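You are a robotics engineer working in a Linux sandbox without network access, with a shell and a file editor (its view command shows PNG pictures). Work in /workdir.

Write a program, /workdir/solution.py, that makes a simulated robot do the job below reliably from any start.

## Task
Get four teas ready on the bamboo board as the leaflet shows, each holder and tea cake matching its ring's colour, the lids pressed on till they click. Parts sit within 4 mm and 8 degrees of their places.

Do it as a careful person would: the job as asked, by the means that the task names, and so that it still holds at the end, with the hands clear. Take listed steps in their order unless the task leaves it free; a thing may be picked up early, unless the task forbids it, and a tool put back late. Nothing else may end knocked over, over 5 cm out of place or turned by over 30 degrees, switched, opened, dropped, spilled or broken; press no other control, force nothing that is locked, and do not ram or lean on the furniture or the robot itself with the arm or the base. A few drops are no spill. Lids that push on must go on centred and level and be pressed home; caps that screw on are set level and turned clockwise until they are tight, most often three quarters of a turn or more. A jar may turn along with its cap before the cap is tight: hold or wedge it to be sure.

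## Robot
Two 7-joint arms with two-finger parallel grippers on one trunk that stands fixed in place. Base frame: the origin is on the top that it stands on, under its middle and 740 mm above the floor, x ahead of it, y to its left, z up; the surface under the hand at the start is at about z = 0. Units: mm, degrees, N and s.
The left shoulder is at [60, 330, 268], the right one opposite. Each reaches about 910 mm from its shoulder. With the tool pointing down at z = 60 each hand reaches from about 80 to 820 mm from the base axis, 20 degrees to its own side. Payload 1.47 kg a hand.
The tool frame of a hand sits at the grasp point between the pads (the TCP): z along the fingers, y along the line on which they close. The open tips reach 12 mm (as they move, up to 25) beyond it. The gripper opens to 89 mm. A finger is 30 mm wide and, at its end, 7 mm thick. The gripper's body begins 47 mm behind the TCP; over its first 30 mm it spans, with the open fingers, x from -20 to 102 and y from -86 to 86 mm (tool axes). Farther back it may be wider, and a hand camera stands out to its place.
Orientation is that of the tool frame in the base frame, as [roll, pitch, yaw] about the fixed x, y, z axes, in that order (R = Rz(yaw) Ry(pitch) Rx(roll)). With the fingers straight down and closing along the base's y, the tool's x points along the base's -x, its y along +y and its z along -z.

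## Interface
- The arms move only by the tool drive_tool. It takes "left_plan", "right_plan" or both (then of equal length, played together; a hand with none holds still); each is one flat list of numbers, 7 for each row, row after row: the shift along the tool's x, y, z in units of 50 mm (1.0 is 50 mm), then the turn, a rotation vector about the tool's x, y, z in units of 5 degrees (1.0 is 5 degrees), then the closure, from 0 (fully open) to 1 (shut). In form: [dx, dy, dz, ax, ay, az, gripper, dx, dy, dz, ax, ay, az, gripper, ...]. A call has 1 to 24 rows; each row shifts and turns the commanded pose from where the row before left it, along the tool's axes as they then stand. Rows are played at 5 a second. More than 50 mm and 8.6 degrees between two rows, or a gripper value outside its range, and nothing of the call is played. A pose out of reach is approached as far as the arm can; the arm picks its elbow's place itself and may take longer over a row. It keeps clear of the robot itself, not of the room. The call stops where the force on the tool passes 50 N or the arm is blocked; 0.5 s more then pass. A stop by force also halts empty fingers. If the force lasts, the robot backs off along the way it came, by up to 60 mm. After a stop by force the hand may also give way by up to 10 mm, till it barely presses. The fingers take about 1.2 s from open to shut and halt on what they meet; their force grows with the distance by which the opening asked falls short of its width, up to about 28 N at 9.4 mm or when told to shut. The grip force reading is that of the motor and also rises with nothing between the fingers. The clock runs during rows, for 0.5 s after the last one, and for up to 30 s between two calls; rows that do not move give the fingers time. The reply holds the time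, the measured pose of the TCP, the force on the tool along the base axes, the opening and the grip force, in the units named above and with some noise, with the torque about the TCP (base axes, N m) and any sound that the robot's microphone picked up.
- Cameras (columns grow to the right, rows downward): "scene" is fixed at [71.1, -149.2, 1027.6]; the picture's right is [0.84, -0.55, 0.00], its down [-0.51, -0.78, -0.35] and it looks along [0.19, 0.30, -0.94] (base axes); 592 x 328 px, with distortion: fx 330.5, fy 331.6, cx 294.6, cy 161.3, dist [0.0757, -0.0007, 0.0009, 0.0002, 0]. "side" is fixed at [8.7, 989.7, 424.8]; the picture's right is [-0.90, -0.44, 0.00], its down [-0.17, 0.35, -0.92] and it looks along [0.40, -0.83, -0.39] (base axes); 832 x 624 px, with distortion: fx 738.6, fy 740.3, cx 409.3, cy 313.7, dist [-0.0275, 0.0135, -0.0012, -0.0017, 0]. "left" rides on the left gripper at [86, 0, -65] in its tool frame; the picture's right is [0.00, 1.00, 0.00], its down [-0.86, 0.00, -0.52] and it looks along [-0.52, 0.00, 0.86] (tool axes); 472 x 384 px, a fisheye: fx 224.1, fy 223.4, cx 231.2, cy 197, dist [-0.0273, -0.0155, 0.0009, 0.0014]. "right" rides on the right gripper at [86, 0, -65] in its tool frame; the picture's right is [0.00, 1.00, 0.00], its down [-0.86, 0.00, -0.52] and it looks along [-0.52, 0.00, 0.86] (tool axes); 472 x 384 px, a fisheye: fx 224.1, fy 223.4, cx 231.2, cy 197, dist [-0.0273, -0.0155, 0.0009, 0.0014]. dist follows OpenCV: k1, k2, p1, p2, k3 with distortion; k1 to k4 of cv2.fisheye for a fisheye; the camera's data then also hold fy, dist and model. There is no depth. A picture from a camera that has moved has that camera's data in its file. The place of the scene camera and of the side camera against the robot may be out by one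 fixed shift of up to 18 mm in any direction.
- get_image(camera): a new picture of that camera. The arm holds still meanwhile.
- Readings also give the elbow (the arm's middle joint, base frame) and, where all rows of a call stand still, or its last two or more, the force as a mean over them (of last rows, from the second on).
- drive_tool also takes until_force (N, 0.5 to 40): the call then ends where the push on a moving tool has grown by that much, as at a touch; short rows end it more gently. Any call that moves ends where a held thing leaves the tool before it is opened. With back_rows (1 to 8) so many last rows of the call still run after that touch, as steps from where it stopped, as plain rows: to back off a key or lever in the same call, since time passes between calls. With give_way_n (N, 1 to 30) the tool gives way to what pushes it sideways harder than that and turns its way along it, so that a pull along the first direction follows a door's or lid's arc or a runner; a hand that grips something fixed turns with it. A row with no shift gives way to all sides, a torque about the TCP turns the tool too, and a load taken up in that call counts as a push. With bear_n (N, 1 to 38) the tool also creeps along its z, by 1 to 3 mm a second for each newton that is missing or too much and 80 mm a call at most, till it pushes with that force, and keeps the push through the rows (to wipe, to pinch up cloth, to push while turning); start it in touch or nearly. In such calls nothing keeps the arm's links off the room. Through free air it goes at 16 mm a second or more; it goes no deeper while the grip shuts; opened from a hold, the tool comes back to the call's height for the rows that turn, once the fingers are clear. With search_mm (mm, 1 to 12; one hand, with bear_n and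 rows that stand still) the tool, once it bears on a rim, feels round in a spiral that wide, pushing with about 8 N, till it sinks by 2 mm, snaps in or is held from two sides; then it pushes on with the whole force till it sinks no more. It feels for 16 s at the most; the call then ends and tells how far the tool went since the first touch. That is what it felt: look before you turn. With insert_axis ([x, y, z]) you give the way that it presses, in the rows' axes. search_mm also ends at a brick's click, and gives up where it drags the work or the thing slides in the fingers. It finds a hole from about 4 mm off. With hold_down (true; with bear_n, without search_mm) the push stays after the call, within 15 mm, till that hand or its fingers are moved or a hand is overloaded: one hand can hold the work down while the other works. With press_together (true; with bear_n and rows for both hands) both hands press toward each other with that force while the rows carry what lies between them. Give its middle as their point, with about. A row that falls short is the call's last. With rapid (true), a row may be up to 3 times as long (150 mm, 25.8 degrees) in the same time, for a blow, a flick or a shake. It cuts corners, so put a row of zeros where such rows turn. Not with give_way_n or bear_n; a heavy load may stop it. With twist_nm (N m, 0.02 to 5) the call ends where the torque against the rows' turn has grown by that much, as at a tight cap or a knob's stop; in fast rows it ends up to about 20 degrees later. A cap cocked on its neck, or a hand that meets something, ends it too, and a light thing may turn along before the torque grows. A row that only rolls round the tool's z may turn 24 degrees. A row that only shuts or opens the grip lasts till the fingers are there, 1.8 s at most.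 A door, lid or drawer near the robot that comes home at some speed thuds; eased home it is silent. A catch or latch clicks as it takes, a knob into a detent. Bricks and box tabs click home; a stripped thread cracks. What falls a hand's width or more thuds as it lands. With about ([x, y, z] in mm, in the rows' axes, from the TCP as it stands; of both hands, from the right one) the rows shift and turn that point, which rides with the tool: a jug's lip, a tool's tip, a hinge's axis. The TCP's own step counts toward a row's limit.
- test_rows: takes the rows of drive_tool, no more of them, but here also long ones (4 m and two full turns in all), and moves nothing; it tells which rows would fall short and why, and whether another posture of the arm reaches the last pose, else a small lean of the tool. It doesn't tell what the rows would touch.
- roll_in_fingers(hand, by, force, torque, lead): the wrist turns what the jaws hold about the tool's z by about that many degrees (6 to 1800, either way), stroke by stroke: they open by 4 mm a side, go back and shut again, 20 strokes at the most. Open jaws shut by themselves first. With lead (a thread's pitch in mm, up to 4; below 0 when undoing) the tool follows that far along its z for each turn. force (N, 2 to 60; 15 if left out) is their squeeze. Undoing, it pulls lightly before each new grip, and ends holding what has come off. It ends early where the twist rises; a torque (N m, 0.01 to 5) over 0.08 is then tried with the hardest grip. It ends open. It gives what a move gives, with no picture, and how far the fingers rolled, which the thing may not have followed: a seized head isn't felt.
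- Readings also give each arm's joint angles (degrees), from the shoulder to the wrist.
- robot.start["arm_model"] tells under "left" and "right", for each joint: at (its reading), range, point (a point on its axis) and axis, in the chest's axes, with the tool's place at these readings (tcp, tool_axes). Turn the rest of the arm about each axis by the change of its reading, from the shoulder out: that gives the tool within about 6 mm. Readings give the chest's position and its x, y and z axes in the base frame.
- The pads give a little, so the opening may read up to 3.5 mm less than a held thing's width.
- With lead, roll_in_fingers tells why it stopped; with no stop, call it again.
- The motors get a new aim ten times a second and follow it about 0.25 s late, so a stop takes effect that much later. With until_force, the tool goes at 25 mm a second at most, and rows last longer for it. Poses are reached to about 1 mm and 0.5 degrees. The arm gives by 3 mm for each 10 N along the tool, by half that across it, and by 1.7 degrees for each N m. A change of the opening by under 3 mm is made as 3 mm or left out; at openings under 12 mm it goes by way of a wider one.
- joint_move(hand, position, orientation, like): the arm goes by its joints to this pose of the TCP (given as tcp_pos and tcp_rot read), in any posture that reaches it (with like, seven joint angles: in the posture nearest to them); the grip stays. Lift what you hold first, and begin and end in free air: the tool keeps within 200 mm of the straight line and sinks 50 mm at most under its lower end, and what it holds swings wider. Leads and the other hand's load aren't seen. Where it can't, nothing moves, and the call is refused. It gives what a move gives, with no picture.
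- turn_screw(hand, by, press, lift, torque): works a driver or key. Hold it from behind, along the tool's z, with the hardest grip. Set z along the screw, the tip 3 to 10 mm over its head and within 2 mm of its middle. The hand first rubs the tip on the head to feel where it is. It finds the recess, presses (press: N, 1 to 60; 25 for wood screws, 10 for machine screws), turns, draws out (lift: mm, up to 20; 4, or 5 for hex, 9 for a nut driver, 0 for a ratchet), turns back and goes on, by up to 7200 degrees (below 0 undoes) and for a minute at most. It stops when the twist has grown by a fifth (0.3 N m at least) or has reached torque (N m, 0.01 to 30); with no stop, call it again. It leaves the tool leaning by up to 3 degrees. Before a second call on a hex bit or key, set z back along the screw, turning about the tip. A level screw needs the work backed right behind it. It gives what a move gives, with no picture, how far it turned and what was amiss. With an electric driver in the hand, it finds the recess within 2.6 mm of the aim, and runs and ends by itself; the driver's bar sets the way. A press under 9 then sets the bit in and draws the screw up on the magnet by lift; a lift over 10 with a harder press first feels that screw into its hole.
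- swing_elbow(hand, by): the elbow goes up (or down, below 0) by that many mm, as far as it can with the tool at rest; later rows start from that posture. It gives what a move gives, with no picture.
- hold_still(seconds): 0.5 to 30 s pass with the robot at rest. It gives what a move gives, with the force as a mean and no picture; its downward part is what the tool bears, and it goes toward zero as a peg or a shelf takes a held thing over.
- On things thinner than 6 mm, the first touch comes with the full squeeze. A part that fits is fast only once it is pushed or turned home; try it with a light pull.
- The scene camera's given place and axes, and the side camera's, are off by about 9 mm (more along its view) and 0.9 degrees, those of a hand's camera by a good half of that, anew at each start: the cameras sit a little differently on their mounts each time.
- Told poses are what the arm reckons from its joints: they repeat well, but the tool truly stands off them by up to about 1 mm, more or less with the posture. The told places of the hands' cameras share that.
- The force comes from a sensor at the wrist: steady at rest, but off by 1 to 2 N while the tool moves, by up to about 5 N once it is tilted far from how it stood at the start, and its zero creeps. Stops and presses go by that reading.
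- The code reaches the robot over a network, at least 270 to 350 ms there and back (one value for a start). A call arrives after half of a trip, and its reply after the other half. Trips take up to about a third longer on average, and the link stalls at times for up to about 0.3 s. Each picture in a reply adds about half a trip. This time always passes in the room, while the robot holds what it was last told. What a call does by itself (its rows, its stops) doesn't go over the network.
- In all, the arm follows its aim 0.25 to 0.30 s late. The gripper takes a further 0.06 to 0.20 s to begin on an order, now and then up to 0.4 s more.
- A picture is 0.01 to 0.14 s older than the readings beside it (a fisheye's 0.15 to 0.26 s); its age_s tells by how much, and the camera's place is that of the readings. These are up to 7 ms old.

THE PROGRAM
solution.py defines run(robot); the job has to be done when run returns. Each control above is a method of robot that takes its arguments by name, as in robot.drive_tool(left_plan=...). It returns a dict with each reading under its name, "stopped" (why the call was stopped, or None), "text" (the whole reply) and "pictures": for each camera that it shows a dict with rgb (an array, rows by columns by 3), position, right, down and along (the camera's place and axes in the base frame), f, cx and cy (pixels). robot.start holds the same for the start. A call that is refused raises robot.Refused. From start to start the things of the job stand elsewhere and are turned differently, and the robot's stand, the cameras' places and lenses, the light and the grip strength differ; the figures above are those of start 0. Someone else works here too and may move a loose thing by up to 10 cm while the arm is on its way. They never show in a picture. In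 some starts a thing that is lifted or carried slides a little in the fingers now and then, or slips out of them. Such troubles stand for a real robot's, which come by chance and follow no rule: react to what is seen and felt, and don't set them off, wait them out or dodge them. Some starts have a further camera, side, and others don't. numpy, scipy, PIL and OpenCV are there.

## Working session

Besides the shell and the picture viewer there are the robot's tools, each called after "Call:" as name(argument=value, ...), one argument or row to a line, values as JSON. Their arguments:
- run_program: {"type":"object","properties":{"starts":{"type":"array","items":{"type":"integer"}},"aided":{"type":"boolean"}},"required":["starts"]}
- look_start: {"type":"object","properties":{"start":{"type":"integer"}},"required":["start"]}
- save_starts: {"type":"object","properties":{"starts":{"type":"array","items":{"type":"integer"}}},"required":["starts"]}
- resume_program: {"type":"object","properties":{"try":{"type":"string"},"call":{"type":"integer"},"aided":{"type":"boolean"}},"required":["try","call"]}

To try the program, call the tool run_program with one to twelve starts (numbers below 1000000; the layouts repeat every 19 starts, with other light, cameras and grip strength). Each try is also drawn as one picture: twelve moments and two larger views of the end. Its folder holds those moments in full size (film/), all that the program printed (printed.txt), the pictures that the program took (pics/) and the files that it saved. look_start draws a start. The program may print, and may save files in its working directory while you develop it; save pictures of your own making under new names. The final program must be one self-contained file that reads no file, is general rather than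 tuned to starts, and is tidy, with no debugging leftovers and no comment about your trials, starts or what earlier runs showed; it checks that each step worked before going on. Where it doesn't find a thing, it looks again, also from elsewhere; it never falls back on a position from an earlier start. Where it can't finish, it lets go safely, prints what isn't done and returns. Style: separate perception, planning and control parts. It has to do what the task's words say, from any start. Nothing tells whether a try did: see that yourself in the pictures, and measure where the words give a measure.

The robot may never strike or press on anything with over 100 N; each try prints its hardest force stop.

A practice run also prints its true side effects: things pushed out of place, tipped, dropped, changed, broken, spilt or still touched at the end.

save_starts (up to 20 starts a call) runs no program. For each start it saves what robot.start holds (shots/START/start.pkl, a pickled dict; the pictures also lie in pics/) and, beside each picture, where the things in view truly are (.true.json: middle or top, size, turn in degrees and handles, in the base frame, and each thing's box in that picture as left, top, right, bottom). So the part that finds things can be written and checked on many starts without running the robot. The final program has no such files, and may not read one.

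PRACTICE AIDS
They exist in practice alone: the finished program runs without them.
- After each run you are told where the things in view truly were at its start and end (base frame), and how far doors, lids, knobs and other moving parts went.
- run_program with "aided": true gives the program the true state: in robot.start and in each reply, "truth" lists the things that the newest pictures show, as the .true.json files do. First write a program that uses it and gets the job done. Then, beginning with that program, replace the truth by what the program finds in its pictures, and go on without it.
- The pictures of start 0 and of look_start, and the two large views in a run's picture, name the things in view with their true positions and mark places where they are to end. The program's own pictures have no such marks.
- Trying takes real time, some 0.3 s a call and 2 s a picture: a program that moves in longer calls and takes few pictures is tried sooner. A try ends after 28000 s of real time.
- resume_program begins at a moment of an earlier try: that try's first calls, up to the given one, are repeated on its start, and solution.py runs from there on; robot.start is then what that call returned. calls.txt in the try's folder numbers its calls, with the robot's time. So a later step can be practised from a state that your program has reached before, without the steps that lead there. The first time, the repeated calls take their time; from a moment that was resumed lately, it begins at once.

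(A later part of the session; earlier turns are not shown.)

```bash
cd /workdir; cat src/a_head.py src/d_planning.py
```

```text
"""Gets four teas ready on the bamboo board, in the order of the leaflet.

Holders go into the rings of their colour with the handles to the right, cups into the holders,
tea cakes into the cups, and the lids are pressed on till they click.

The file has five parts: what is known of the things, perception, planning, control, and the job.
Units are mm, degrees and N; positions are in the base frame unless said otherwise.
"""
from collections import Counter
from dataclasses import dataclass, field, replace
from itertools import islice

import cv2
import numpy as np
from scipy.ndimage import gaussian_filter1d, map_coordinates, maximum_filter
from scipy.spatial.transform import Rotation

UP = np.array([0.0, 0.0, 1.0])


def wrap(angle, period=360.0):
    return (angle + period / 2) % period - period / 2


def heading(angle):
    """Level unit vector(s) at the given azimuth(s)."""
    a = np.radians(angle)
    return np.stack([np.cos(a), np.sin(a), np.zeros_like(a)], -1)


def azimuth(v):
    return float(np.degrees(np.arctan2(v[1], v[0])))


def unit(v):
    return v / np.maximum(np.linalg.norm(v, axis=-1, keepdims=True), 1e-9)


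def turned(vector):
    """Rotation matrix of a rotation vector in degrees."""
    return Rotation.from_rotvec(vector, degrees=True).as_matrix()


def rotation_vector(matrix):
    return Rotation.from_matrix(matrix).as_rotvec(degrees=True)


def apart(a, b):
    """Level distance between two points."""
    return float(np.hypot(a[0] - b[0], a[1] - b[1]))


def at_height(point, z):
    return np.array([point[0], point[1], z], float)


# =================================================================================================
# The things: parts, board and gripper
# =================================================================================================

STEPS = ('holder', 'cup', 'cake', 'lid')
RESTS_ON = {'cup': 'holder', 'cake': 'cup', 'lid': 'cup'}
ALLOWED_SHIFT, ALLOWED_TURN = 4.0, 8.0

# Outline of each kind of part as (height, radius), from its underside up.
PROFILE = {
    'holder': np.array([(0, 25.0), (36, 30.3), (41, 31.3), (42, 30.8)]),
    'cup': np.array([(0, 21.9), (71.3, 31.8), (71.7, 33.8), (72.7, 34.3), (73.8, 33.6)]),
    'cake': np.array([(0, 12.2), (9, 13.2), (13, 11.9), (16.2, 9.2), (18.5, 6.0), (19.6, 1.0)]),
    'lid': np.array([(0, 36.0), (5.4, 36.0), (8, 26.5), (18.5, 25.0)]),
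    'lid without skirt': np.array([(4.9, 36.0), (5.4, 36.0), (8, 26.5), (18.5, 25.0)]),
}
RIM = {'holder': (41.5, 28.8, 31.2), 'cup': (73.2, 31.6, 34.2)}     # height, inner and outer radius
# Middle line of a holder's handle: out at the top, round a bend and back.
HANDLE = np.array([(34, 0, 38.7), (39, 0, 38.4),
                   *[(43.9 + 7 * np.sin(a), 0, 27.8 + 10.4 * np.cos(a))
                     for a in np.linspace(0, np.pi, 13)], (39, 0, 17.4), (34, 0, 17.4)])
HANDLE_RADIUS = 2.9

TABLE_Z, TRAY_Z, BOARD_Z = 0.0, 4.0, 18.0
BOARD_HALF = np.array([125.0, 105.0])
RING_AT = {'green': (-56, 52), 'yellow': (56, 52), 'red': (-56, -52), 'blue': (56, -52)}
RING_RADII = (31.0, 38.75)
PEDESTALS = ((60, 330), (60, -330))
LEAFLET_X, LEAFLET_SLOPE = 505.0, 0.5   # the leaflet stands behind this line and leans back
SEAT_Z = {'holder': 8.0, 'cup': 12.0, 'cake': 18.0, 'lid': 82.0}    # undersides, when in place


@dataclass(eq=False)
class Part:
    kind: str
    colour: str
    base: np.ndarray                                    # middle of its underside
    frame: np.ndarray = field(default_factory=lambda: np.eye(3))    # z: its axis, x: its handle
    match: float = 0.0      # share of its outline that the picture bore out
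    seen_from: np.ndarray = None    # place of the camera that took that picture
    handle_seen: bool = False       # whether that picture told the turn of a holder
    squeeze: float = 1.0    # share of its width along y that a grip leaves to it

    @property
    def height(self):
        return PROFILE[self.kind][-1, 0]

    @property
    def radius(self):
        return PROFILE[self.kind][:, 1].max()

    @property
    def tilt(self):
        return float(np.degrees(np.arccos(np.clip(self.frame[2, 2], -1, 1))))

    @property
    def turn(self):
        return azimuth(self.frame[:, 0])

    @property
    def seen_over(self):
        return np.linalg.norm(self.base - self.seen_from)

    def __str__(self):
        return f'{self.colour} {self.kind}'

    def on_axis(self, height):
        return self.base + height * self.frame[:, 2]

    def at_level(self, z):
        """The part moved along the line on which it was seen, till it stands at that height."""
        sight = self.on_axis(0.8 * self.height) - self.seen_from
        return replace(self, base=self.base + (z - self.base[2]) * sight / sight[2])

    def to_world(self, points):
        return self.base + (points * (1, self.squeeze, 1)) @ self.frame.T

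    def to_local(self, points):
        return (points - self.base) @ self.frame / (1, self.squeeze, 1)

    def contains(self, points):
        local = self.to_local(points)
        heights, radii = PROFILE[self.kind].T
        wall = np.interp(local[..., 2], heights, radii, left=0, right=0)
        return np.hypot(local[..., 0], local[..., 1]) < wall


@dataclass
class Board:
    centre: np.ndarray      # on its top
    turn: float             # azimuth of its long side, from the green ring to the yellow one

    def ring(self, colour):
        x, y = RING_AT[colour]
        return self.centre + x * heading(self.turn) + y * heading(self.turn + 90)

    def covers(self, points, margin=0.0):
        sides = heading(np.array([self.turn, self.turn + 90]))
        return (np.abs((points - self.centre) @ sides.T) < BOARD_HALF + margin).all(-1)


UPRIGHT = np.diag([1.0, -1.0, -1.0])    # fingers down, the camera toward +x


@dataclass
class Pose:
    """Of a tool frame. Its turn is the azimuth of the camera's side, its lean a level rotation."""
    position: np.ndarray
    axes: np.ndarray

    @classmethod
    def of(cls, position, turn, lean=(0, 0, 0)):
        return cls(np.array(position, float), turned(turn * UP) @ turned(lean) @ UPRIGHT)

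    @property
    def turn(self):
        *_, z, w = Rotation.from_matrix(self.axes @ UPRIGHT).as_quat()
        return wrap(2 * np.degrees(np.arctan2(z, w)))

    @property
    def lean(self):
        return rotation_vector(turned(-self.turn * UP) @ self.axes @ UPRIGHT)

    def shifted(self, shift):
        return Pose(self.position + shift, self.axes)

    def at_height(self, z):
        return Pose(at_height(self.position, z), self.axes)

    def hold_of(self, part):
        """The part as it lies in the tool frame."""
        return replace(part, base=(part.base - self.position) @ self.axes,
                       frame=self.axes.T @ part.frame)

    def carrying(self, hold):
        """Where a part is that lies so in the tool frame."""
        return replace(hold, base=self.position + self.axes @ hold.base,
                       frame=self.axes @ hold.frame)


def tip_reach(gap):
    """How far the finger tips stand beyond the TCP: they swing on links as they close."""
    return np.sqrt(55.0 ** 2 - (gap / 2 - 9.0) ** 2) - 30.0


def gripper_boxes(gap):
    """Fingers, links and body as (low corner, high corner) in the tool frame."""
    tip, y = tip_reach(gap), gap / 2
    side = [((-15.5, y, tip - 45), (15.5, y + 7.5, tip)),
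            ((-9, y, tip - 45), (9, y + 13, tip - 12)),
            ((-18, y, tip - 58), (18, y + 19, tip - 37)),
            ((-18, y, -80), (18, y + 42, tip - 50))]
    mirrored = [((a[0], -b[1], a[2]), (b[0], -a[1], b[2])) for a, b in side]
    return np.array(side + mirrored + [((-24, -56, -120), (24, 56, -44))], float)


CAMERA_AT = np.array([86.5, 0.0, -64.5])
CAMERA_AND_WRIST = np.array([((20, -20, -100), (108, 20, -50)), ((-45, -45, -260), (45, 45, -120))])


# =================================================================================================
# Planning
# =================================================================================================

WRIST_LIMIT = 158.0     # how far the camera's side may turn from pointing away from the shoulder
ELBOW_ROOM = 195.0      # nearer to its shoulder than this, a hand only moves straight in and out
TRAVEL_Z = 150.0        # an empty hand at this height clears everything that stands on the table


def wrist_angle(shoulder, pose):
    return wrap(pose.turn - azimuth(pose.position - shoulder))


def route(shoulder, start, goal, height, wrist=None):
    """Way points up to the height, round the shoulder and down, never winding up the wrist."""
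    def kept_off(point):
        radius = apart(point, shoulder)
        return point + max(ELBOW_ROOM - radius, 0) * heading(azimuth(point - shoulder))

    leave, arrive = (pose.at_height(max(height, pose.position[2])) for pose in (start, goal))
    a, b = kept_off(leave.position), kept_off(arrive.position)
    first, last = wrist_angle(shoulder, start), wrist_angle(shoulder, goal)
    if wrist is not None:
        first = wrist + wrap(first - wrist)
    count = int(max(np.linalg.norm(b - a) / 130, abs(last - first) / 60)) + 1
    across = []
    for t in np.linspace(0, 1, count + 1):
        position = kept_off(a + t * (b - a))
        turn = azimuth(position - shoulder) + first + t * (last - first)
        across.append(Pose.of(position, turn, start.lean + t * (goal.lean - start.lean)))
    return [leave, *across, arrive, goal]


@dataclass
class Grip:
    """How a kind of part is handled."""
    wide: float         # opening on the way down
    shut: float         # opening that is asked for, to hold it
    width: float        # opening when it is held
    contact: float      # height on the part at which the pads bear
    overlap: float      # how far the tips reach below that
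    most_lean: int
    aside: float        # how far the hand keeps back from the seat while the camera measures it
    entry: float        # height over the release at which it is still clear of what takes it
    drop: float = 0.0   # height over the seat at which it is let go


GRIP = {
    'holder': Grip(wide=78, shut=54, width=60, contact=40, overlap=17, most_lean=30, aside=0,
                   entry=18),
    'cup': Grip(wide=84, shut=55, width=56, contact=72, overlap=21, most_lean=20, aside=40,
                entry=46),
    'cake': Grip(wide=44, shut=22, width=26.5, contact=8, overlap=5, most_lean=10, aside=75,
                 entry=38, drop=40),     # the fingers fit no deeper into the cup
    'lid': Grip(wide=62, shut=46, width=52.4, contact=14, overlap=6, most_lean=10, aside=75,
                entry=12),
}
SOFT_CUP_WIDTH = 66.7   # a cup is squeezed oval in proportion as the opening falls short of this


@dataclass
class Transfer:
    part: Part
    ring: str
    grasp: Pose
    turn: float     # of the part when it is in place

    def resembles(self, other):
        return (abs(self.grasp.lean[1] - other.grasp.lean[1]) < 5
                and abs(wrap(self.grasp.turn - other.grasp.turn)) < 25)


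def grasp_pose(part, turn, lean=0.0):
    grip = GRIP[part.kind]
    pose = Pose.of(part.on_axis(grip.contact), turn, (0, lean, 0))
    overlap = grip.overlap - 15 * np.tan(np.radians(abs(lean)))
    return pose.shifted((overlap - tip_reach(grip.width)) * pose.axes[:, 2])


def pose_for(hold, place):
    """The tool's pose that brings a held part to a place."""
    axes = place.frame @ hold.frame.T
    return Pose(place.base - axes @ hold.base, axes)


def release_pose(hold, seat):
    if hold.kind == 'cake':     # the fingers go straight into the cup, however the cake lies
        upright = Pose.of(seat.base, pose_for(hold, seat).turn)
        seat = replace(seat, frame=upright.axes @ hold.frame)
    return pose_for(hold, seat).shifted(GRIP[hold.kind].drop * UP)


def carry_height(hold):
    """Height of the tool at which a held part passes over the cups."""
    return max(TRAVEL_Z, 100 + hold.base[2])


def beside(pose, kind, z):
    """The pose at height z from which the camera looks down on the place under the given one."""
    return pose.at_height(z).shifted(-GRIP[kind].aside * heading(pose.turn))


def column(middle, radius, top):
    """Points on the wall and the top of an upright cylinder."""
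    spokes = heading(np.linspace(0, 360, int(radius) + 6, endpoint=False))
    rings = [(radius, z) for z in np.arange(top, 0, -8.0)] + [(radius / 2, top)]
    return np.vstack([at_height(middle, z) + r * spokes for r, z in rings])


def handle_points(part):
    return part.to_world(np.vstack([HANDLE + (dx, dy, 2) for dx in (-3, 3) for dy in (-4, 4)]))


def obstacle_points(parts, board):
    """Points on all that a hand must keep clear of: parts, board, leaflet, mast and pedestals."""
    points = [column(part.base, part.radius, part.base[2] + part.height) for part in parts]
    points += [handle_points(part) for part in parts if part.kind == 'holder']
    points += [column(pedestal, 50, 270) for pedestal in PEDESTALS]
    points += [column((0, 0), 35, 330), column((0, 0), 58, 110), column((55, 0), 32, 110)]
    y, z = np.meshgrid(board.centre[1] + np.arange(-260, 261, 12.0), np.arange(0, 280, 12.0))
    points.append(np.stack([LEAFLET_X + LEAFLET_SLOPE * z, y, z], -1).reshape(-1, 3))
    corners = BOARD_HALF * [(1, 1), (1, -1), (-1, -1), (-1, 1), (1, 1)]
    corners = board.centre + corners @ heading(np.array([board.turn, board.turn + 90]))
    points += [np.linspace(a, b, 32) for a, b in zip(corners, corners[1:])]
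    return np.vstack(points)


def clearance(pose, gap, obstacles):
    boxes = np.concatenate([gripper_boxes(gap), CAMERA_AND_WRIST])[:, :, None]
    local = (obstacles - pose.position) @ pose.axes
    local = local[(np.abs(local - (30, 0, -110)) < (100, 110, 170)).all(1)]
    outside = np.maximum(boxes[:, 0] - local, local - boxes[:, 1]).clip(0)
    return np.sqrt((outside ** 2).sum(-1).min(initial=400))


def awkwardness(shoulder, pose, gaps, obstacles):
    """What speaks against a pose: a wound wrist, little room, a folded arm; inf if it won't do."""
    wrist = abs(wrist_angle(shoulder, pose))
    if wrist > WRIST_LIMIT:
        return np.inf
    room = min(clearance(pose, gap, obstacles) for gap in gaps)
    folded = max(182 - apart(pose.position - 150 * pose.axes[:, 2], shoulder), 0)
    return (wrist / 150) ** 4 + 6 / min(room, 15) + folded / 8 if room > 2.5 else np.inf


def obstacles_round(scene, part):
    points = obstacle_points(scene.parts(part), scene.board)
    return np.vstack([points, handle_points(part)]) if part.kind == 'holder' else points


def transfers(scene, part, ring, shoulder):
    """Ways for one arm to take a part and set it in its place, the best first."""
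    grip, options = GRIP[part.kind], []
    at_source = obstacles_round(scene, part)
    at_seat = obstacle_points(scene.parts(part, *scene.stack(ring)), scene.board)
    inward = azimuth(scene.board.centre - scene.board.ring(ring))

    def trouble_at_seat(grasp, turn):
        hold = grasp.hold_of(part)
        release = release_pose(hold, scene.seat(part, ring, turn))
        look = beside(release, part.kind, carry_height(hold))
        return (awkwardness(shoulder, release, [grip.wide], at_seat)
                + awkwardness(shoulder, look, [grip.width], at_seat)
                + (part.kind == 'lid') * abs(wrap(release.turn - inward)) / 60)

    turns = np.arange(0, 360, 10.0)
    for lean in range(-grip.most_lean, grip.most_lean + 1, 10):
        grasps = [grasp_pose(part, turn, lean) for turn in turns]
        if part.kind != 'holder':
            troubles = [trouble_at_seat(grasps[0], part.turn + spin) for spin in turns]
        for grasp in grasps:
            cost = abs(lean) / 7 + awkwardness(shoulder, grasp, (grip.wide, grip.width), at_source)
            if np.isinf(cost):
                continue
            if part.kind == 'holder':
                turn = scene.board.turn
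                cost += trouble_at_seat(grasp, turn)
            else:
                turn = part.turn + turns[np.argmin(troubles)] - grasp.turn
                cost += min(troubles)
            options.append((cost, Transfer(part, ring, grasp, turn)))
    return [option for cost, option in sorted(options, key=lambda o: o[0]) if np.isfinite(cost)]


def revised(scene, transfer):
    """The same plan for the part as it is seen now; None if that plan no longer does."""
    part = scene.again(transfer.part)
    if part is None or abs(wrap(part.turn - transfer.part.turn)) > 8:
        return None
    grasp = grasp_pose(part, transfer.grasp.turn, transfer.grasp.lean[1])
    if clearance(grasp, GRIP[part.kind].wide, obstacles_round(scene, part)) < 1.5:
        return None
    return replace(transfer, part=part, grasp=grasp)


def way_on(shoulder, scene, transfer):
    """Way points from the grasp to the place."""
    hold = transfer.grasp.hold_of(transfer.part)
    release = release_pose(hold, scene.seat(transfer.part, transfer.ring, transfer.turn))
    height = carry_height(hold)
    look = beside(release, hold.kind, height)
    return route(shoulder, transfer.grasp, look, height) + [release.at_height(height), release]
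```

```bash
cd /workdir; cat src/e_control.py src/f_job.py
```

```text
# =================================================================================================
# Control
# =================================================================================================

OPEN = 89.0
ROW_SHIFT, ROW_TURN = 50.0, 5.0     # units of a row
MOST_ROWS = 24
LEAST_GRIP = 1.2


class Setback(Exception):
    """A step did not work out; the job looks round and tries again."""


class Arm:
    """One arm with its gripper and camera."""

    def __init__(self, robot, name):
        self.robot, self.name = robot, name
        self.reply = robot.start
        self.shoulder = at_height(robot.start['arm_model'][name]['point'][0], 0)
        self.side = 1 if name == 'left' else -1
        self.aim, self.gap_asked = self.pose, OPEN
        self.correction = np.zeros(6)
        self.heard = ''

    def reading(self, name):
        return np.array(self.reply[f'{self.name}_{name}'], float)

    @property
    def pose(self):
        axes = Rotation.from_euler('xyz', self.reading('tcp_rot'), degrees=True).as_matrix()
        return Pose(self.reading('tcp_pos'), axes)

    @property
    def gap(self):
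        return float(self.reading('finger_gap'))

    @property
    def force(self):
        return self.reading('contact_force')

    @property
    def holds(self):
        """Whether the fingers bear on something."""
        return self.gap > 5 and self.reading('finger_force') > LEAST_GRIP

    def look(self):
        picture = self.robot.get_image(camera=self.name)['pictures'][self.name]
        return View(picture, self.pose, self.gap, self.correction)

    def route_to(self, goal, height=TRAVEL_Z):
        wrist = self.side * self.reading('joint angles')[6]
        return route(self.shoulder, self.aim, goal, height, wrist)

    def rows(self, way, gap, shift=45.0, turn=8.0):
        """Rows that lead from the present aim through the way points."""
        rows, here = [], self.aim
        for pose in way:
            move, spin = pose.position - here.position, rotation_vector(here.axes.T @ pose.axes)
            size = max(np.linalg.norm(move) / shift, np.linalg.norm(spin) / turn)
            count = int(np.ceil(size - 1e-6))
            for i in range(count):
                axes = here.axes @ turned(spin * i / count)
                rows.append([*(move @ axes / count / ROW_SHIFT), *(spin / count / ROW_TURN),
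                             1 - gap / OPEN])
            here = pose
        return rows

    def rest(self, count=3):
        return [[0.0] * 6 + [1 - self.gap_asked / OPEN]] * count

    def plan_of(self, rows):
        return {f'{self.name}_plan': [float(number) for row in rows for number in row]}

    def reaches(self, way, gap=OPEN):
        rows = self.rows(way, gap, shift=400, turn=120) or self.rest()
        return 'every row is in reach' in self.robot.test_rows(**self.plan_of(rows))['text']

    def can_go(self, goal):
        return (abs(wrist_angle(self.shoulder, goal)) <= WRIST_LIMIT
                and self.reaches(self.route_to(goal), self.gap_asked))

    def play(self, rows, **options):
        """Plays the rows; gives the reason if they were stopped."""
        for first in range(0, len(rows), MOST_ROWS):
            self.reply = self.robot.drive_tool(**self.plan_of(rows[first:first + MOST_ROWS]),
                                               **options)
            self.heard += str(self.reply.get('heard') or '')
            if self.reply['stopped']:
                self.aim = self.pose
                return self.reply['stopped']
        return None

    def follow(self, way, pace=45.0, within=3.0):
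        """Goes through the way points and works off the error that is left at the last."""
        stopped = self.play(self.rows(way, self.gap_asked, pace) + self.rest())
        if stopped:
            raise Setback(f'the {self.name} arm stopped: {stopped}')
        self.aim = goal = way[-1]
        for _ in range(3):
            error = goal.position - self.pose.position
            skew = rotation_vector(self.pose.axes.T @ goal.axes)
            if np.linalg.norm(error) > 15 or np.linalg.norm(skew) > 5:
                self.aim = self.pose
                raise Setback(f'the {self.name} arm fell short')
            if np.linalg.norm(error * (1, 1, 0.5)) < within and np.abs(skew).max() < within / 2:
                break
            shift, spin = 0.7 * error @ goal.axes / ROW_SHIFT, 0.7 * skew / ROW_TURN
            self.play([[*shift, *spin, 1 - self.gap_asked / OPEN]] + self.rest())

    def go(self, goal, height=TRAVEL_Z, pace=45.0, within=3.0):
        self.follow(self.route_to(goal, height), pace, within)

    def rise_to(self, z, pace=25.0):
        """Goes straight up, gently at first."""
        start = self.aim.position[2]
        if z > start + 15:
            self.follow([self.aim.at_height(start + 15)], pace=8)
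        if z > start:
            self.follow([self.aim.at_height(z)], pace)

    def feel_to(self, goal, force, pace=5.0):
        """Moves toward the goal till the push grows by the force; tells whether it did."""
        touched = self.play(self.rows([goal], self.gap_asked, pace), until_force=force)
        if not touched:
            self.aim = goal
        return bool(touched)

    def grip(self, gap):
        self.gap_asked = gap
        for _ in range(3):
            if not self.play(self.rest()):
                break

    def nudge(self, shift):
        goal = self.aim.shifted(shift)
        if not self.play(self.rows([goal], self.gap_asked) + self.rest()):
            self.aim = goal


# =================================================================================================
# The job
# =================================================================================================

CARRY_PACE = 30.0
GOOD_FIT = 0.6      # share of the allowed error up to which a placed part is left as it is
MOST_SETBACKS = 8   # in a row, without a further part getting into its place
# Places from which a hand looks round: x, y outward from the board's middle, z, turn outward.
SURVEY = ((320, 330, 260, 90), (230, 170, 220, 0))
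SEARCH = ((330, 60, 260, -90), (400, 280, 260, 140), (250, 520, 260, 0), (300, 480, 260, -60),
          (400, 100, 220, 110), (260, 60, 200, 20))


class Job:
    def __init__(self, robot):
        self.arms = [Arm(robot, 'right'), Arm(robot, 'left')]
        self.arm = None         # the one at work; the other is parked
        self.scene = Scene()
        self.transfer = None    # the plan for the part that was taken last
        self.hold = None        # the part in the hand, in the tool frame
        self.placings = Counter()   # by kind and ring

    # ---- getting to know the table --------------------------------------------------------------

    def park(self, arm):
        arm.go(Pose.of((330, 560 * arm.side, 260), 90 * arm.side))

    def use(self, arm):
        if arm is not self.arm:
            for other in self.arms:
                if other is not arm:
                    self.park(other)
            self.arm = arm

    def look_from(self, pose):
        self.arm.go(pose, pace=CARRY_PACE if self.hold else 45)
        return self.arm.look()

    def hiding(self, view):
        return [view.tool.carrying(self.hold)] if self.hold else []

    def locate_board(self):
        for x, y in ((300, 20), (300, 160), (300, -120), (230, 60), (380, -40)):
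            view = self.look_from(Pose.of((x, y, 260), 90 * self.arm.side))
            board = find_board(view, self.hiding(view), least=0.3)
            if board:
                return board
        raise Setback('the board is not to be seen')

    def calibrate_camera(self):
        """Finds how the camera sits on the hand, from views of the board all round."""
        arm, board = self.arm, self.scene.board or self.locate_board()
        views = []
        for wrist, across, z in ((-110, -45, 130), (0, 0, 200), (0, 50, 130), (110, 45, 130)):
            turn = azimuth(board.centre - arm.shoulder) - wrist * arm.side
            place = at_height(board.centre + across * heading(turn + 90), z)
            views.append(self.look_from(Pose.of(place, turn)))
        correction, self.scene.board = calibrate(views, board)
        if correction is None:
            raise Setback('the views of the board disagree')
        arm.correction = correction

    def survey(self, places, until=lambda: False):
        """Looks over the working arm's half of the table."""
        arm, middle = self.arm, self.scene.board.centre[1]
        for x, y, z, turn in places:
            pose = Pose.of((x, middle + y * arm.side, z), turn * arm.side)
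            if not until() and arm.can_go(pose):
                self.scene.update(self.look_from(pose))

    def search(self, kind):
        """Looks round with both hands till all the loose parts of a kind are found."""
        def found():
            return self.scene.accounts_for(kind)

        for places in (SURVEY, SEARCH):
            for arm in sorted(self.arms, key=lambda arm: arm is not self.arm):
                if not found():
                    self.use(arm)
                    self.survey(places, until=found)

    # ---- taking a part --------------------------------------------------------------------------

    def arms_for(self, part):
        return sorted(self.arms, key=lambda arm: apart(arm.shoulder, part.base))

    def next_pair(self, kind):
        """The loose part of that kind and the ring that are handiest now."""
        scene = self.scene
        self.search(kind)
        pairs = [(part, ring) for ring in RING_AT if (kind, ring) not in scene.placed
                 for part in scene.supply(kind, ring)]
        if not pairs:
            raise Setback(f'a {kind} is not to be seen')

        def effort(pair):
            way = apart(pair[0].base, scene.board.ring(pair[1]))
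            return way + 1000 * (way > 20 and self.arms_for(pair[0])[0] is not self.arm)

        return min(pairs, key=effort)

    def plan(self, part, ring):
        for arm in self.arms_for(part):
            self.use(arm)
            refused = []
            for transfer in transfers(self.scene, part, ring, arm.shoulder):
                if any(transfer.resembles(other) for other in refused):
                    continue
                way = arm.route_to(transfer.grasp) + way_on(arm.shoulder, self.scene, transfer)
                if arm.reaches(way, GRIP[part.kind].wide):
                    return transfer
                refused.append(transfer)
        raise Setback(f'no hand can take the {part}')

    def approach(self, kind):
        """Brings a hand over a part that it has just seen there, and gives the plan for it."""
        for _ in range(6):
            transfer = self.plan(*self.next_pair(kind))
            self.arm.gap_asked = GRIP[kind].wide
            self.scene.update(self.look_from(transfer.grasp.at_height(TRAVEL_Z)))
            transfer = revised(self.scene, transfer)
            if transfer:
                return transfer
        raise Setback(f'the {kind} does not stay where it was seen')

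    def take(self, transfer):
        """Goes down to the part, seeing on the way that it is still there, grips and lifts it."""
        arm, scene, part = self.arm, self.scene, transfer.part
        grip = GRIP[part.kind]
        clear = transfer.grasp.shifted((part.height - grip.contact + grip.overlap + 12) * UP)
        for pose in (clear, transfer.grasp):
            if arm.feel_to(pose, force=4):
                raise Setback(f'something is in the way to the {part}')
            arm.follow([pose], within=1.2)
            seen = fit_close(arm.look(), part, scene.parts(part))
            if seen is None:
                raise Setback(f'the {part} is not where it was')
        if part.kind != 'holder':
            seen.frame = turned(transfer.grasp.turn * UP)
            transfer = replace(transfer, turn=transfer.turn - part.turn + seen.turn)
        hold = arm.pose.hold_of(seen)
        hold.base[1] = 0
        arm.grip(grip.shut)
        if not arm.holds:
            raise Setback(f'the fingers missed the {part}')
        scene.loose.remove(part)
        self.transfer, self.hold = transfer, hold
        arm.rise_to(carry_height(hold))
        self.check_hold(arm.look())

    def check_hold(self, view):
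        """Makes sure that the part is in the hand, and sees whether it has slid."""
        if not self.arm.holds:
            raise Setback(f'the {self.hold} has slipped out')
        if self.hold.kind == 'cup':
            self.hold.squeeze = self.arm.gap / SOFT_CUP_WIDTH
        self.hold = fit_held(view, self.hold, GRIP[self.hold.kind].overlap - 1) or self.hold

    # ---- putting it in place --------------------------------------------------------------------

    def seat(self):
        return self.scene.seat(self.hold, self.transfer.ring, self.transfer.turn)

    def release_pose(self):
        return release_pose(self.hold, self.seat())

    def carry(self):
        """Carries the part to just above its seat, measuring both on the way."""
        arm, scene, kind = self.arm, self.scene, self.hold.kind
        height = carry_height(self.hold)
        arm.go(beside(self.release_pose(), kind, height), height, CARRY_PACE)
        view = arm.look()
        self.check_hold(view)
        found = scene.refit_board(view, self.hiding(view))
        if kind in RESTS_ON:
            found = scene.refit_placed(view, RESTS_ON[kind], self.transfer.ring, self.hiding(view))
        if not found:
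            raise Setback(f'the place for the {self.hold} is not where it was')
        arm.follow([self.release_pose().at_height(carry_height(self.hold))], CARRY_PACE)
        for _ in range(3):
            above = self.release_pose().shifted(GRIP[kind].entry * UP)
            if arm.feel_to(above, force=4):
                raise Setback(f'something is in the way of the {self.hold}')
            arm.follow([above], within=0.9)
            self.check_hold(arm.look())
            if apart(self.release_pose().position, above.position) < 0.8:
                break

    def set_down(self):
        """Lowers the part into its seat and lets go of it."""
        arm, kind = self.arm, self.hold.kind
        goal = self.release_pose()
        arm.heard = ''
        arm.feel_to(goal.shifted(4 * UP), force=4, pace=3)
        if kind == 'cake':
            arm.feel_to(goal, force=2, pace=1.5)
        elif arm.pose.position[2] < goal.position[2] + 6:
            arm.feel_to(goal.shifted(-4 * UP), force=3, pace=1.2)
        if arm.pose.position[2] > goal.position[2] + 6:
            raise Setback(f'the {self.hold} does not go in')
        if kind == 'lid':
            self.press_home()
        if kind == 'cake':
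            self.drop_cake()
        else:
            arm.grip(GRIP[kind].wide)
        key = kind, self.transfer.ring
        self.scene.placed[key], self.hold = self.seat(), None
        self.placings[key] += 1
        arm.follow([goal.shifted(25 * UP)], pace=8)

    def drop_cake(self):
        """Opens no wider than the cup has room for, and feels that the cake has gone."""
        for gap in (31, 33, 35):
            self.arm.grip(gap)
            self.arm.grip(GRIP['cake'].shut)
            if not self.arm.holds:
                return
        raise Setback('the cake does not leave the fingers')

    def press_home(self):
        """Presses down in steps, keeping the hand from wandering, till the lid clicks."""
        arm = self.arm
        start, idle = arm.pose, arm.force[2]
        for _ in range(16):
            if 'snap' in arm.heard or arm.force[2] - idle > 30:
                break
            drift = at_height(start.position - arm.pose.position, 0)
            arm.nudge(0.8 * drift - 2 * UP)
        arm.follow([start.at_height(arm.pose.position[2] + 0.5)])
        if 'snap' not in arm.heard:
            raise Setback('the lid does not click')

    def check_placed(self, kind, ring):
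        """Measures the part from above; one that is not at its ring is no longer counted."""
        if not self.seen_in_place(kind, ring):
            self.scene.unplace(kind, ring)
            raise Setback(f'the {kind} at the {ring} ring is not in place')

    def seen_in_place(self, kind, ring):
        arm, scene = self.arm, self.scene
        poses = [beside(Pose.of(scene.board.ring(ring), arm.aim.turn + swing), kind, TRAVEL_Z)
                 for swing in (0, 60, -60, 120, -120)]
        for pose in islice(filter(arm.can_go, poses), 2):
            view = self.look_from(pose)
            scene.refit_board(view)
            if kind == 'cake':
                scene.refit_placed(view, 'cup', ring)
            if scene.refit_placed(view, kind, ring):
                return True
        return False

    def centre_cake(self, ring):
        """Slides a cake that came to rest off the middle there, under the shut finger tips."""
        arm, scene = self.arm, self.scene
        cake, cup = scene.placed['cake', ring], scene.placed['cup', ring]
        touch = Pose.of(cake.on_axis(cake.height + tip_reach(0)), arm.aim.turn)
        arm.grip(0)
        arm.go(touch.at_height(125), 125, within=1.2)
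        arm.feel_to(touch.shifted(5 * UP), force=4)
        arm.feel_to(touch.shifted(-4 * UP), force=3, pace=1.2)
        shift = at_height(scene.seat(cake, ring, 0).base - cake.base, 0)
        play = 1.4 * unit(at_height(cup.base - cake.base, 0))
        arm.follow([arm.aim.shifted(shift + play), arm.aim.shifted(shift)], pace=1.5)
        arm.rise_to(125, pace=8)

    def correct(self, kind, ring):
        """Has a part that is not well in its place moved there, or taken and set down anew."""
        scene, key = self.scene, (kind, ring)
        while kind == 'cake' and scene.misfit(*key) > GOOD_FIT and self.placings[key] < 5:
            self.placings[key] += 1
            self.centre_cake(ring)
            self.check_placed(*key)
        if kind in ('holder', 'cup') and scene.misfit(*key) > GOOD_FIT and self.placings[key] < 3:
            scene.loose.append(scene.placed.pop(key))

    # ---- when a step goes wrong -----------------------------------------------------------------

    def put_back(self):
        """Sets the part down where it was taken from."""
        arm, height = self.arm, carry_height(self.hold)
        place = self.transfer.part
        if self.hold.kind != 'holder':
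            place = replace(place, frame=turned(self.transfer.grasp.turn * UP))
        goal = pose_for(self.hold, place)
        arm.go(goal.at_height(height), height, CARRY_PACE)
        arm.feel_to(goal.shifted(-4 * UP), force=3)
        arm.grip(GRIP[place.kind].wide)
        self.hold = None
        self.scene.loose.append(place)
        arm.rise_to(TRAVEL_Z)

    def recover(self, setbacks):
        """Gets the hand clear and the knowledge of the table up to date."""
        arm, scene = self.arm, self.scene
        arm.aim = arm.pose
        arm.grip(arm.gap_asked)
        lost = None if arm.holds else self.hold
        if lost:
            self.hold = None
        arm.rise_to(carry_height(self.hold) if self.hold else TRAVEL_Z, pace=15)
        if scene.board is None:
            return
        if self.hold is None:
            scene.update(arm.look())
        if lost and not scene.accounts_for(lost.kind):
            self.look_in_seats(lost)
        if setbacks > 1:
            scene.move_board(self.locate_board())
        if self.hold and setbacks > 2:
            self.put_back()
            self.inspect()

    def look_in_seats(self, part):
        """Sees whether a part that slipped out has fallen into a place for its kind."""
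        scene = self.scene
        for kind, ring in scene.missing():
            if kind == part.kind and part.colour in (ring, 'white'):
                scene.placed[kind, ring] = scene.seat(part, ring, self.transfer.turn)
                if not self.seen_in_place(kind, ring):
                    scene.unplace(kind, ring)
                elif kind == 'lid':     # it has yet to be pressed on
                    scene.loose.append(scene.placed.pop((kind, ring)))
                else:
                    self.correct(kind, ring)

    def inspect(self):
        """Sees that the uppermost part at each ring is still in its place."""
        for ring in RING_AT:
            stack = self.scene.stack(ring)
            if stack:
                self.use(self.arms_for(stack[-1])[0])
                self.check_placed(stack[-1].kind, ring)

    # ---- the whole ------------------------------------------------------------------------------

    def get_ready(self):
        for arm in self.arms:
            if not arm.correction.any():
                self.use(arm)
                self.calibrate_camera()
                self.survey(SURVEY)

    def place_next(self):
        if self.hold is None:
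            self.take(self.approach(self.scene.missing()[0][0]))
        kind, ring = self.hold.kind, self.transfer.ring
        self.carry()
        self.set_down()
        self.check_placed(kind, ring)
        self.correct(kind, ring)

    def work(self):
        """Places part after part, till all are seen in place or too much has gone wrong."""
        setbacks, fewest, upset = 0, len(self.scene.missing()), False
        while setbacks <= MOST_SETBACKS:
            try:
                if upset:
                    upset = False
                    self.recover(setbacks)
                self.get_ready()
                if not self.scene.missing():
                    self.inspect()
                    return
                self.place_next()
            except Setback as setback:
                print(f'Setback: {setback}.')
                setbacks, upset = setbacks + 1, True
            if len(self.scene.missing()) < fewest and not upset:
                setbacks, fewest = 0, len(self.scene.missing())

    def leave(self):
        """Lets go safely and takes the hands away."""
        try:
            self.recover(0)
            if self.hold:
                self.put_back()
            self.arm.gap_asked = OPEN
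            self.park(self.arm)
        except Setback as setback:
            print(f'The hand could not be taken away: {setback}.')

    def report(self):
        for kind, ring in self.scene.missing():
            print(f'Not done: the {kind} at the {ring} ring.')
        off = [key for key in self.scene.placed if self.scene.misfit(*key) > 1]
        for kind, ring in off:
            print(f'Not done: the {kind} at the {ring} ring is too far from its place.')
        if not self.scene.missing() and not off:
            print('All four teas are ready.')


def run(robot):
    job = Job(robot)
    job.work()
    job.leave()
    job.report()
```

```bash
cd /workdir; sed -n 1,300p src/b_perception.py
```

```text
# =================================================================================================
# Perception
# =================================================================================================

# Each colour stands out in one weighted sum of red, green and blue.
COLOUR_WEIGHTS = {'red': (0.9, -1.6, 0.7), 'green': (-1.0, 1.6, -0.6), 'blue': (-0.3, -0.7, 1.0),
                  'yellow': (-0.7, 1.8, -1.1)}
# Hue (direction of log(R/G), log(G/B)) with its spread, and the least saturation.
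COLOUR_HUE = {'red': (0, 28, 0.35), 'green': (145, 30, 0.3), 'blue': (232, 30, 0.35),
              'yellow': (84, 13, 0.55)}
WHITE_SATURATION = 0.27
DAYLIGHT_CAST = np.array([-0.05, -0.07])
LEAST_EDGE = 0.035      # least change of a feature per pixel that counts as an edge
GOOD_MATCH = 0.55       # share of its outline that the picture has to bear out for a part to count
# Circles by which a part that stands on a tray is told, as (height, radius, weight).
TELLING_CIRCLES = {'cup': [(77, 34.5, 0.6), (77, 30.5, -0.4), (4, 22, 0.8)],
                   'holder': [(45.5, 31.2, 1)], 'lid': [(10, 36, 1)], 'cake': [(13, 13.2, 1)]}
SEARCH_RANGE = 300.0    # round the point under the camera
FIELD_OF_VIEW = 60.0    # from the optical axis


class View:
    """A hand camera's picture, with the pose of the camera and of the gripper that carries it."""

    def __init__(self, picture, tool, gap, correction):
        self.focal = np.array([picture['f'], picture['fy']])
        self.middle = np.array([picture['cx'], picture['cy']])
        self.distortion = np.array(picture['dist'])
        self.told_eye = tool.position + tool.axes @ CAMERA_AT
        self.told_axes = Rotation.from_matrix(
            np.array([picture['right'], picture['down'], picture['along']]).T).as_matrix()
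        self.tool, self.boxes = tool, gripper_boxes(gap)
        self.correct(correction)

        rgb = cv2.GaussianBlur(picture['rgb'].astype(np.float32), (0, 0), 0.6)
        logs = np.log(cv2.GaussianBlur(rgb, (0, 0), 0.5) + 6)
        rgb /= cv2.GaussianBlur(rgb.mean(2), (0, 0), 10)[..., None] + 10
        self.chroma = -np.diff(logs) - np.float32(DAYLIGHT_CAST)
        self.features = {'white': rgb.min(2), 'bright': rgb.max(2)}
        for colour, weights in COLOUR_WEIGHTS.items():
            self.features[colour] = rgb @ np.float32(weights)
            self.features[f'matt {colour}'] = logs @ np.float32(weights)

    def correct(self, correction):
        """Applies the camera's error of mounting: a shift and a turn in its own axes."""
        self.eye = self.told_eye + self.told_axes @ correction[:3]
        self.axes = self.told_axes @ turned(correction[3:])

    def project(self, points):
        """Pixels of points, and whether the picture holds them."""
        local = (points - self.eye) @ self.axes
        off_axis = np.maximum(np.hypot(local[..., 0], local[..., 1]), 1e-9)
        angle = np.arctan2(off_axis, local[..., 2])
        bent = angle * np.polyval([*self.distortion[::-1], 1], angle ** 2)
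        pixels = local[..., :2] * (bent / off_axis)[..., None] * self.focal + self.middle
        size = np.array(self.chroma.shape[1::-1])
        inside = ((pixels > 3) & (pixels < size - 4)).all(-1) & (np.degrees(angle) < FIELD_OF_VIEW)
        return pixels, inside

    def sample(self, image, points):
        pixels = np.moveaxis(self.project(points)[0], -1, 0)[::-1]
        return map_coordinates(image, pixels, order=1, mode='nearest')

    def pixel_size(self, points):
        return np.linalg.norm(points - self.eye, axis=-1) / self.focal[0]

    def shows(self, points, others=()):
        """Which points are in the picture and hidden neither by the gripper nor by other parts."""
        shown = self.project(points)[1]
        start = (self.eye - self.tool.position) @ self.tool.axes
        rays = (points - self.eye) @ self.tool.axes + 1e-9
        for low, high in self.boxes:
            a, b = (low - start) / rays, (high - start) / rays
            enter, leave = np.minimum(a, b).max(-1), np.maximum(a, b).min(-1)
            shown &= ~((enter < leave) & (enter < 1) & (leave > 0))
        for part in others:
            sight, length = unit(points - self.eye), np.linalg.norm(points - self.eye, axis=-1)
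            nearest = sight @ (part.on_axis(part.height / 2) - self.eye)
            along = np.minimum(nearest[..., None] + np.arange(-50, 51, 2), length[..., None] - 2)
            shown &= ~part.contains(self.eye + along[..., None] * sight[..., None, :]).any(-1)
        return shown

    def share_of(self, colour, points):
        """Share of the points that show the colour."""
        x, y = (self.sample(self.chroma[..., i], points) for i in range(2))
        if colour == 'white':
            return float(np.mean(np.hypot(x, y) < WHITE_SATURATION))
        hue, spread, least = COLOUR_HUE[colour]
        off_hue = wrap(np.degrees(np.arctan2(y, x)) - hue)
        return float(np.mean((np.hypot(x, y) > least) & (np.abs(off_hue) < spread)))

    def edge_offsets(self, feature, points, normals, reach):
        """Where, within reach along each normal, the feature falls most steeply; nan if nowhere."""
        pixel = self.pixel_size(points)
        half = int(np.ceil(max(reach / np.median(pixel), 2.0) / 0.5)) + 3
        steps = 0.5 * np.arange(-half, half + 1) * pixel[:, None]
        across = points[:, None] + steps[..., None] * normals[:, None]
        profile = self.sample(self.features[feature], across)
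        fall = -gaussian_filter1d(profile, 1.2, axis=1, order=1, mode='nearest') / 0.5
        before, here, after = fall[:, 2:-4], fall[:, 3:-3], fall[:, 4:-2]
        nearness = 1 - 0.5 * np.linspace(-1, 1, here.shape[1]) ** 2
        peaks = np.where((here >= before) & (here > after), here, 0)
        rows, best = np.arange(len(points)), (peaks * nearness).argmax(1)
        before, here, after = before[rows, best], here[rows, best], after[rows, best]
        fraction = 0.5 * (before - after) / np.minimum(before - 2 * here + after, -1e-9)
        offsets = steps[rows, best + 3] + fraction * 0.5 * pixel
        return np.where(peaks[rows, best] > LEAST_EDGE, offsets, np.nan)


def robust_step(jacobian, offsets, scale, spread, drift):
    """Change of the unknowns that best explains the offsets, heeding few of those that misfit.

    Each unknown is drawn back to its first value, from which it has drifted, as its spread tells.
    """
    found = np.isfinite(offsets)
    jacobian, offsets = jacobian[found], offsets[found]
    stiffness = 1 / np.square(spread)
    step, weights = np.zeros(len(spread)), np.ones(len(offsets))
    for width in (4, 2, 1, 1, 1):
        weighted = jacobian.T * weights / scale ** 2
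        step = np.linalg.solve(weighted @ jacobian + np.diag(stiffness),
                               weighted @ offsets - stiffness * drift)
        weights = 1 / (1 + ((offsets - jacobian @ step) / (width * scale)) ** 2) ** 2
    return step


def close_share(view, points, offsets):
    """Share of the points that have an edge right at them."""
    return float(np.mean(np.abs(offsets) < 0.5 + 0.7 * view.pixel_size(points)))


def in_work_area(points):
    x, y = points[..., 0], points[..., 1]
    return (x > -20) & (x < LEAFLET_X) & (np.abs(y) < 680) & (np.hypot(x, y) > 70)


def circle_seeds(view, colours, circles, count, matt=False):
    """For each colour, the likeliest places of a thing that shows these level circles.

    A circle is (height, radius, weight); with a weight over 0 the colour falls outward across it.
    """
    cell, span = 2.0, min(1.4 * view.eye[2], SEARCH_RANGE) + 40
    ticks = np.arange(-span, span, cell)
    grid = np.stack(np.meshgrid(ticks, ticks, 0, indexing='ij'), -1)[:, :, 0]
    grid += at_height(view.eye, 0)
    ticks = cell * np.arange(-22, 23)
    spokes = np.stack(np.meshgrid(ticks, ticks, indexing='ij'), -1)
    scores = dict.fromkeys(colours, 0.0)
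    for z, radius, weight in circles:
        shown = cv2.resize(np.uint8(view.shows(grid[::3, ::3] + z * UP)), grid.shape[:2])
        pixels = np.float32(view.project(grid + z * UP)[0])
        band = np.exp(-0.5 * ((np.linalg.norm(spokes, axis=-1) - radius) / 1.5) ** 2)
        kernel = -weight * unit(spokes) * (band / band.sum())[..., None]
        for colour in colours:
            flat = cv2.remap(view.features['matt ' * matt + colour], pixels, None, cv2.INTER_LINEAR)
            slope = np.stack(np.gradient(cv2.GaussianBlur(flat, (0, 0), 0.8)), -1)
            slope *= (shown / np.sqrt((slope ** 2).sum(-1) + 0.04 ** 2))[..., None]
            for i in range(2):
                scores[colour] += cv2.filter2D(slope[..., i], -1, kernel[..., i],
                                               borderType=cv2.BORDER_CONSTANT)
    seeds = []
    for colour, score in scores.items():
        peaks = (score == maximum_filter(score, 7)) & (score > 0.2) & in_work_area(grid)
        seeds += [(colour, seed) for seed in grid[peaks][np.argsort(-score[peaks])[:count]]]
    return seeds


# ---- the board, and the hand cameras' mounting --------------------------------------------------

def ring_edges(view, board, reach, others=()):
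    """Points on the rings' edges, their normals across the line of sight, and the offsets seen."""
    spokes = heading(np.arange(0, 360, 6.0))
    found = [(np.zeros((0, 3)), np.zeros((0, 3)), np.zeros(0))]
    for colour in RING_AT:
        for radius, outward in zip(RING_RADII, (-1, 1)):
            points = board.ring(colour) + radius * spokes
            normals = unit(np.cross(points - view.eye, np.cross(spokes, UP))) * outward
            normals *= np.sign((normals * spokes).sum(1) * outward)[:, None]
            shown = view.shows(points, others) & view.shows(points + 2 * normals, others)
            if shown.any():
                points, normals = points[shown], normals[shown]
                found.append((points, normals, view.edge_offsets(colour, points, normals, reach)))
    return [np.concatenate(column) for column in zip(*found)]


def board_jacobian(board, points, normals):
    swing = np.radians(np.cross(UP, points - board.centre))
    return np.column_stack([normals[:, :2], (normals * swing).sum(1)])


def fit_board(view, board, others=(), reaches=(4, 2, 1.2), least=0.5):
    """The board's pose near a guess, or None if the picture does not bear it out."""
    for reach in reaches:
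        points, normals, offsets = ring_edges(view, board, reach, others)
        if len(points) < 50:
            return None
        step = robust_step(board_jacobian(board, points, normals), offsets, reach / 4,
                           (10, 10, 5), 0)
        board = Board(board.centre + [step[0], step[1], 0], board.turn + step[2])
    points, _, offsets = ring_edges(view, board, 1.2, others)
    return board if close_share(view, points, offsets) >= least else None


def find_board(view, others=(), least=0.5):
    """Searches the whole picture for rings that lie as those of the board do."""
    seeds = circle_seeds(view, RING_AT, [(BOARD_Z, RING_RADII[1], 1)], 3)
    guesses = []
    for first, a in seeds:
        for second, b in seeds:
            link = np.subtract(RING_AT[second], RING_AT[first])
            if first < second and abs(apart(a, b) - np.linalg.norm(link)) < 9:
                board = Board(np.zeros(3), wrap(azimuth(b - a) - azimuth(link)))
                middle = (a + b - board.ring(first) - board.ring(second)) / 2
                board.centre = at_height(middle, BOARD_Z)
                rings = {colour for colour, seed in seeds if apart(seed, board.ring(colour)) < 12}
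                guesses.append((len(rings), board))
    for _, guess in sorted(guesses, key=lambda entry: -entry[0])[:5]:
        board = fit_board(view, guess, others, (6, 4, 2, 1.2), least)
        if board:
            return board
    return None


def calibrate(views, board):
    """The hand camera's error of mounting and the board's pose, from views of the empty board.

    Gives None for both if the views do not agree.
    """
    correction = np.zeros(6)
    boards = [fit_board(view, board, reaches=(14, 10, 6, 4, 3), least=0) for view in views]
    if None in boards:
        return None, None
    for reach in (4, 3, 2, 1.5, 1.2, 1.2):
        rows, misfits = [], []
        for view, own in zip(views, boards):
            points, normals, offsets = ring_edges(view, own, reach)
            on_board = board.centre + (points - own.centre) @ turned((board.turn - own.turn) * UP).T
            swing = np.radians(np.cross(points - view.eye, normals))
            rows.append(np.hstack([-normals @ view.told_axes, -swing @ view.told_axes,
                                   board_jacobian(board, on_board, normals)]))
            misfits.append(offsets - (normals * (on_board - points)).sum(1))
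        step = robust_step(np.vstack(rows), np.concatenate(misfits), reach / 3,
                           (3, 3, 6, 0.2, 0.2, 0.2, 50, 50, 50), np.r_[correction, 0, 0, 0])
        correction = correction + step[:6]
        board = Board(board.centre + [step[6], step[7], 0], board.turn + step[8])
        boards = [board] * len(views)
        for view in views:
            view.correct(correction)
    for view in views:
        points, _, offsets = ring_edges(view, board, 1.2)
        if close_share(view, points, offsets) < 0.6:
            return None, None
    return correction, board


# ---- the parts ----------------------------------------------------------------------------------

def outline(part, eye):
    """Points of a part's outline as seen from the eye, with outward normals across the sight."""
    local_eye = part.to_local(eye)
    distance, facing = max(np.hypot(*local_eye[:2]), 1e-6), azimuth(local_eye)
    profile = PROFILE[part.kind]
    points, tangents = [], []
    spokes = heading(np.arange(0, 360, 5.0))
    for z, radius in profile:
        points.append(radius * spokes + z * UP)
        tangents.append(np.cross(UP, spokes))
    for (z0, r0), (z1, r1) in zip(profile, profile[1:]):
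        grazing = (r0 + (r1 - r0) / (z1 - z0) * (local_eye[2] - z0)) / distance
        if abs(grazing) < 1 and z1 - z0 > 3:
            for spoke in heading(facing + np.degrees(np.arccos(grazing)) * np.array([-1, 1])):
                low, high = r0 * spoke + z0 * UP, r1 * spoke + z1 * UP
                points.append(np.linspace(low, high, int((z1 - z0) / 2.5) + 2)[1:-1])
                tangents.append(np.tile(high - low, (len(points[-1]), 1)))
    points = part.to_world(np.vstack(points))
    normals = unit(np.cross(points - eye, part.to_world(np.vstack(tangents)) - part.base))
    normals *= np.sign((normals * (points - part.on_axis(part.height / 2))).sum(1))[:, None]
    free = beside_body(part, eye, points + 0.25 * normals)
    return points[free], normals[free]


def beside_body(part, eye, points):
    """Which points are seen neither in front of the part's body nor behind it."""
    along_sight = np.arange(-90, 90, 1.0)[:, None] * unit(points - eye)[:, None]
    return ~part.contains(points[:, None] + along_sight).any(1)


def handle_outline(part, eye):
    line = part.to_world(HANDLE)
    across = unit(np.cross(line - eye, np.gradient(line, axis=0)))
    normals = np.vstack([across, -across])
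    points = np.vstack([line, line]) + HANDLE_RADIUS * normals
    passing = np.cross(line - eye, unit(points + 0.7 * normals - eye)[:, None])
    free = np.linalg.norm(passing, axis=-1).min(1) > HANDLE_RADIUS
    free &= beside_body(part, eye, points + normals)
    return points[free], normals[free]
```

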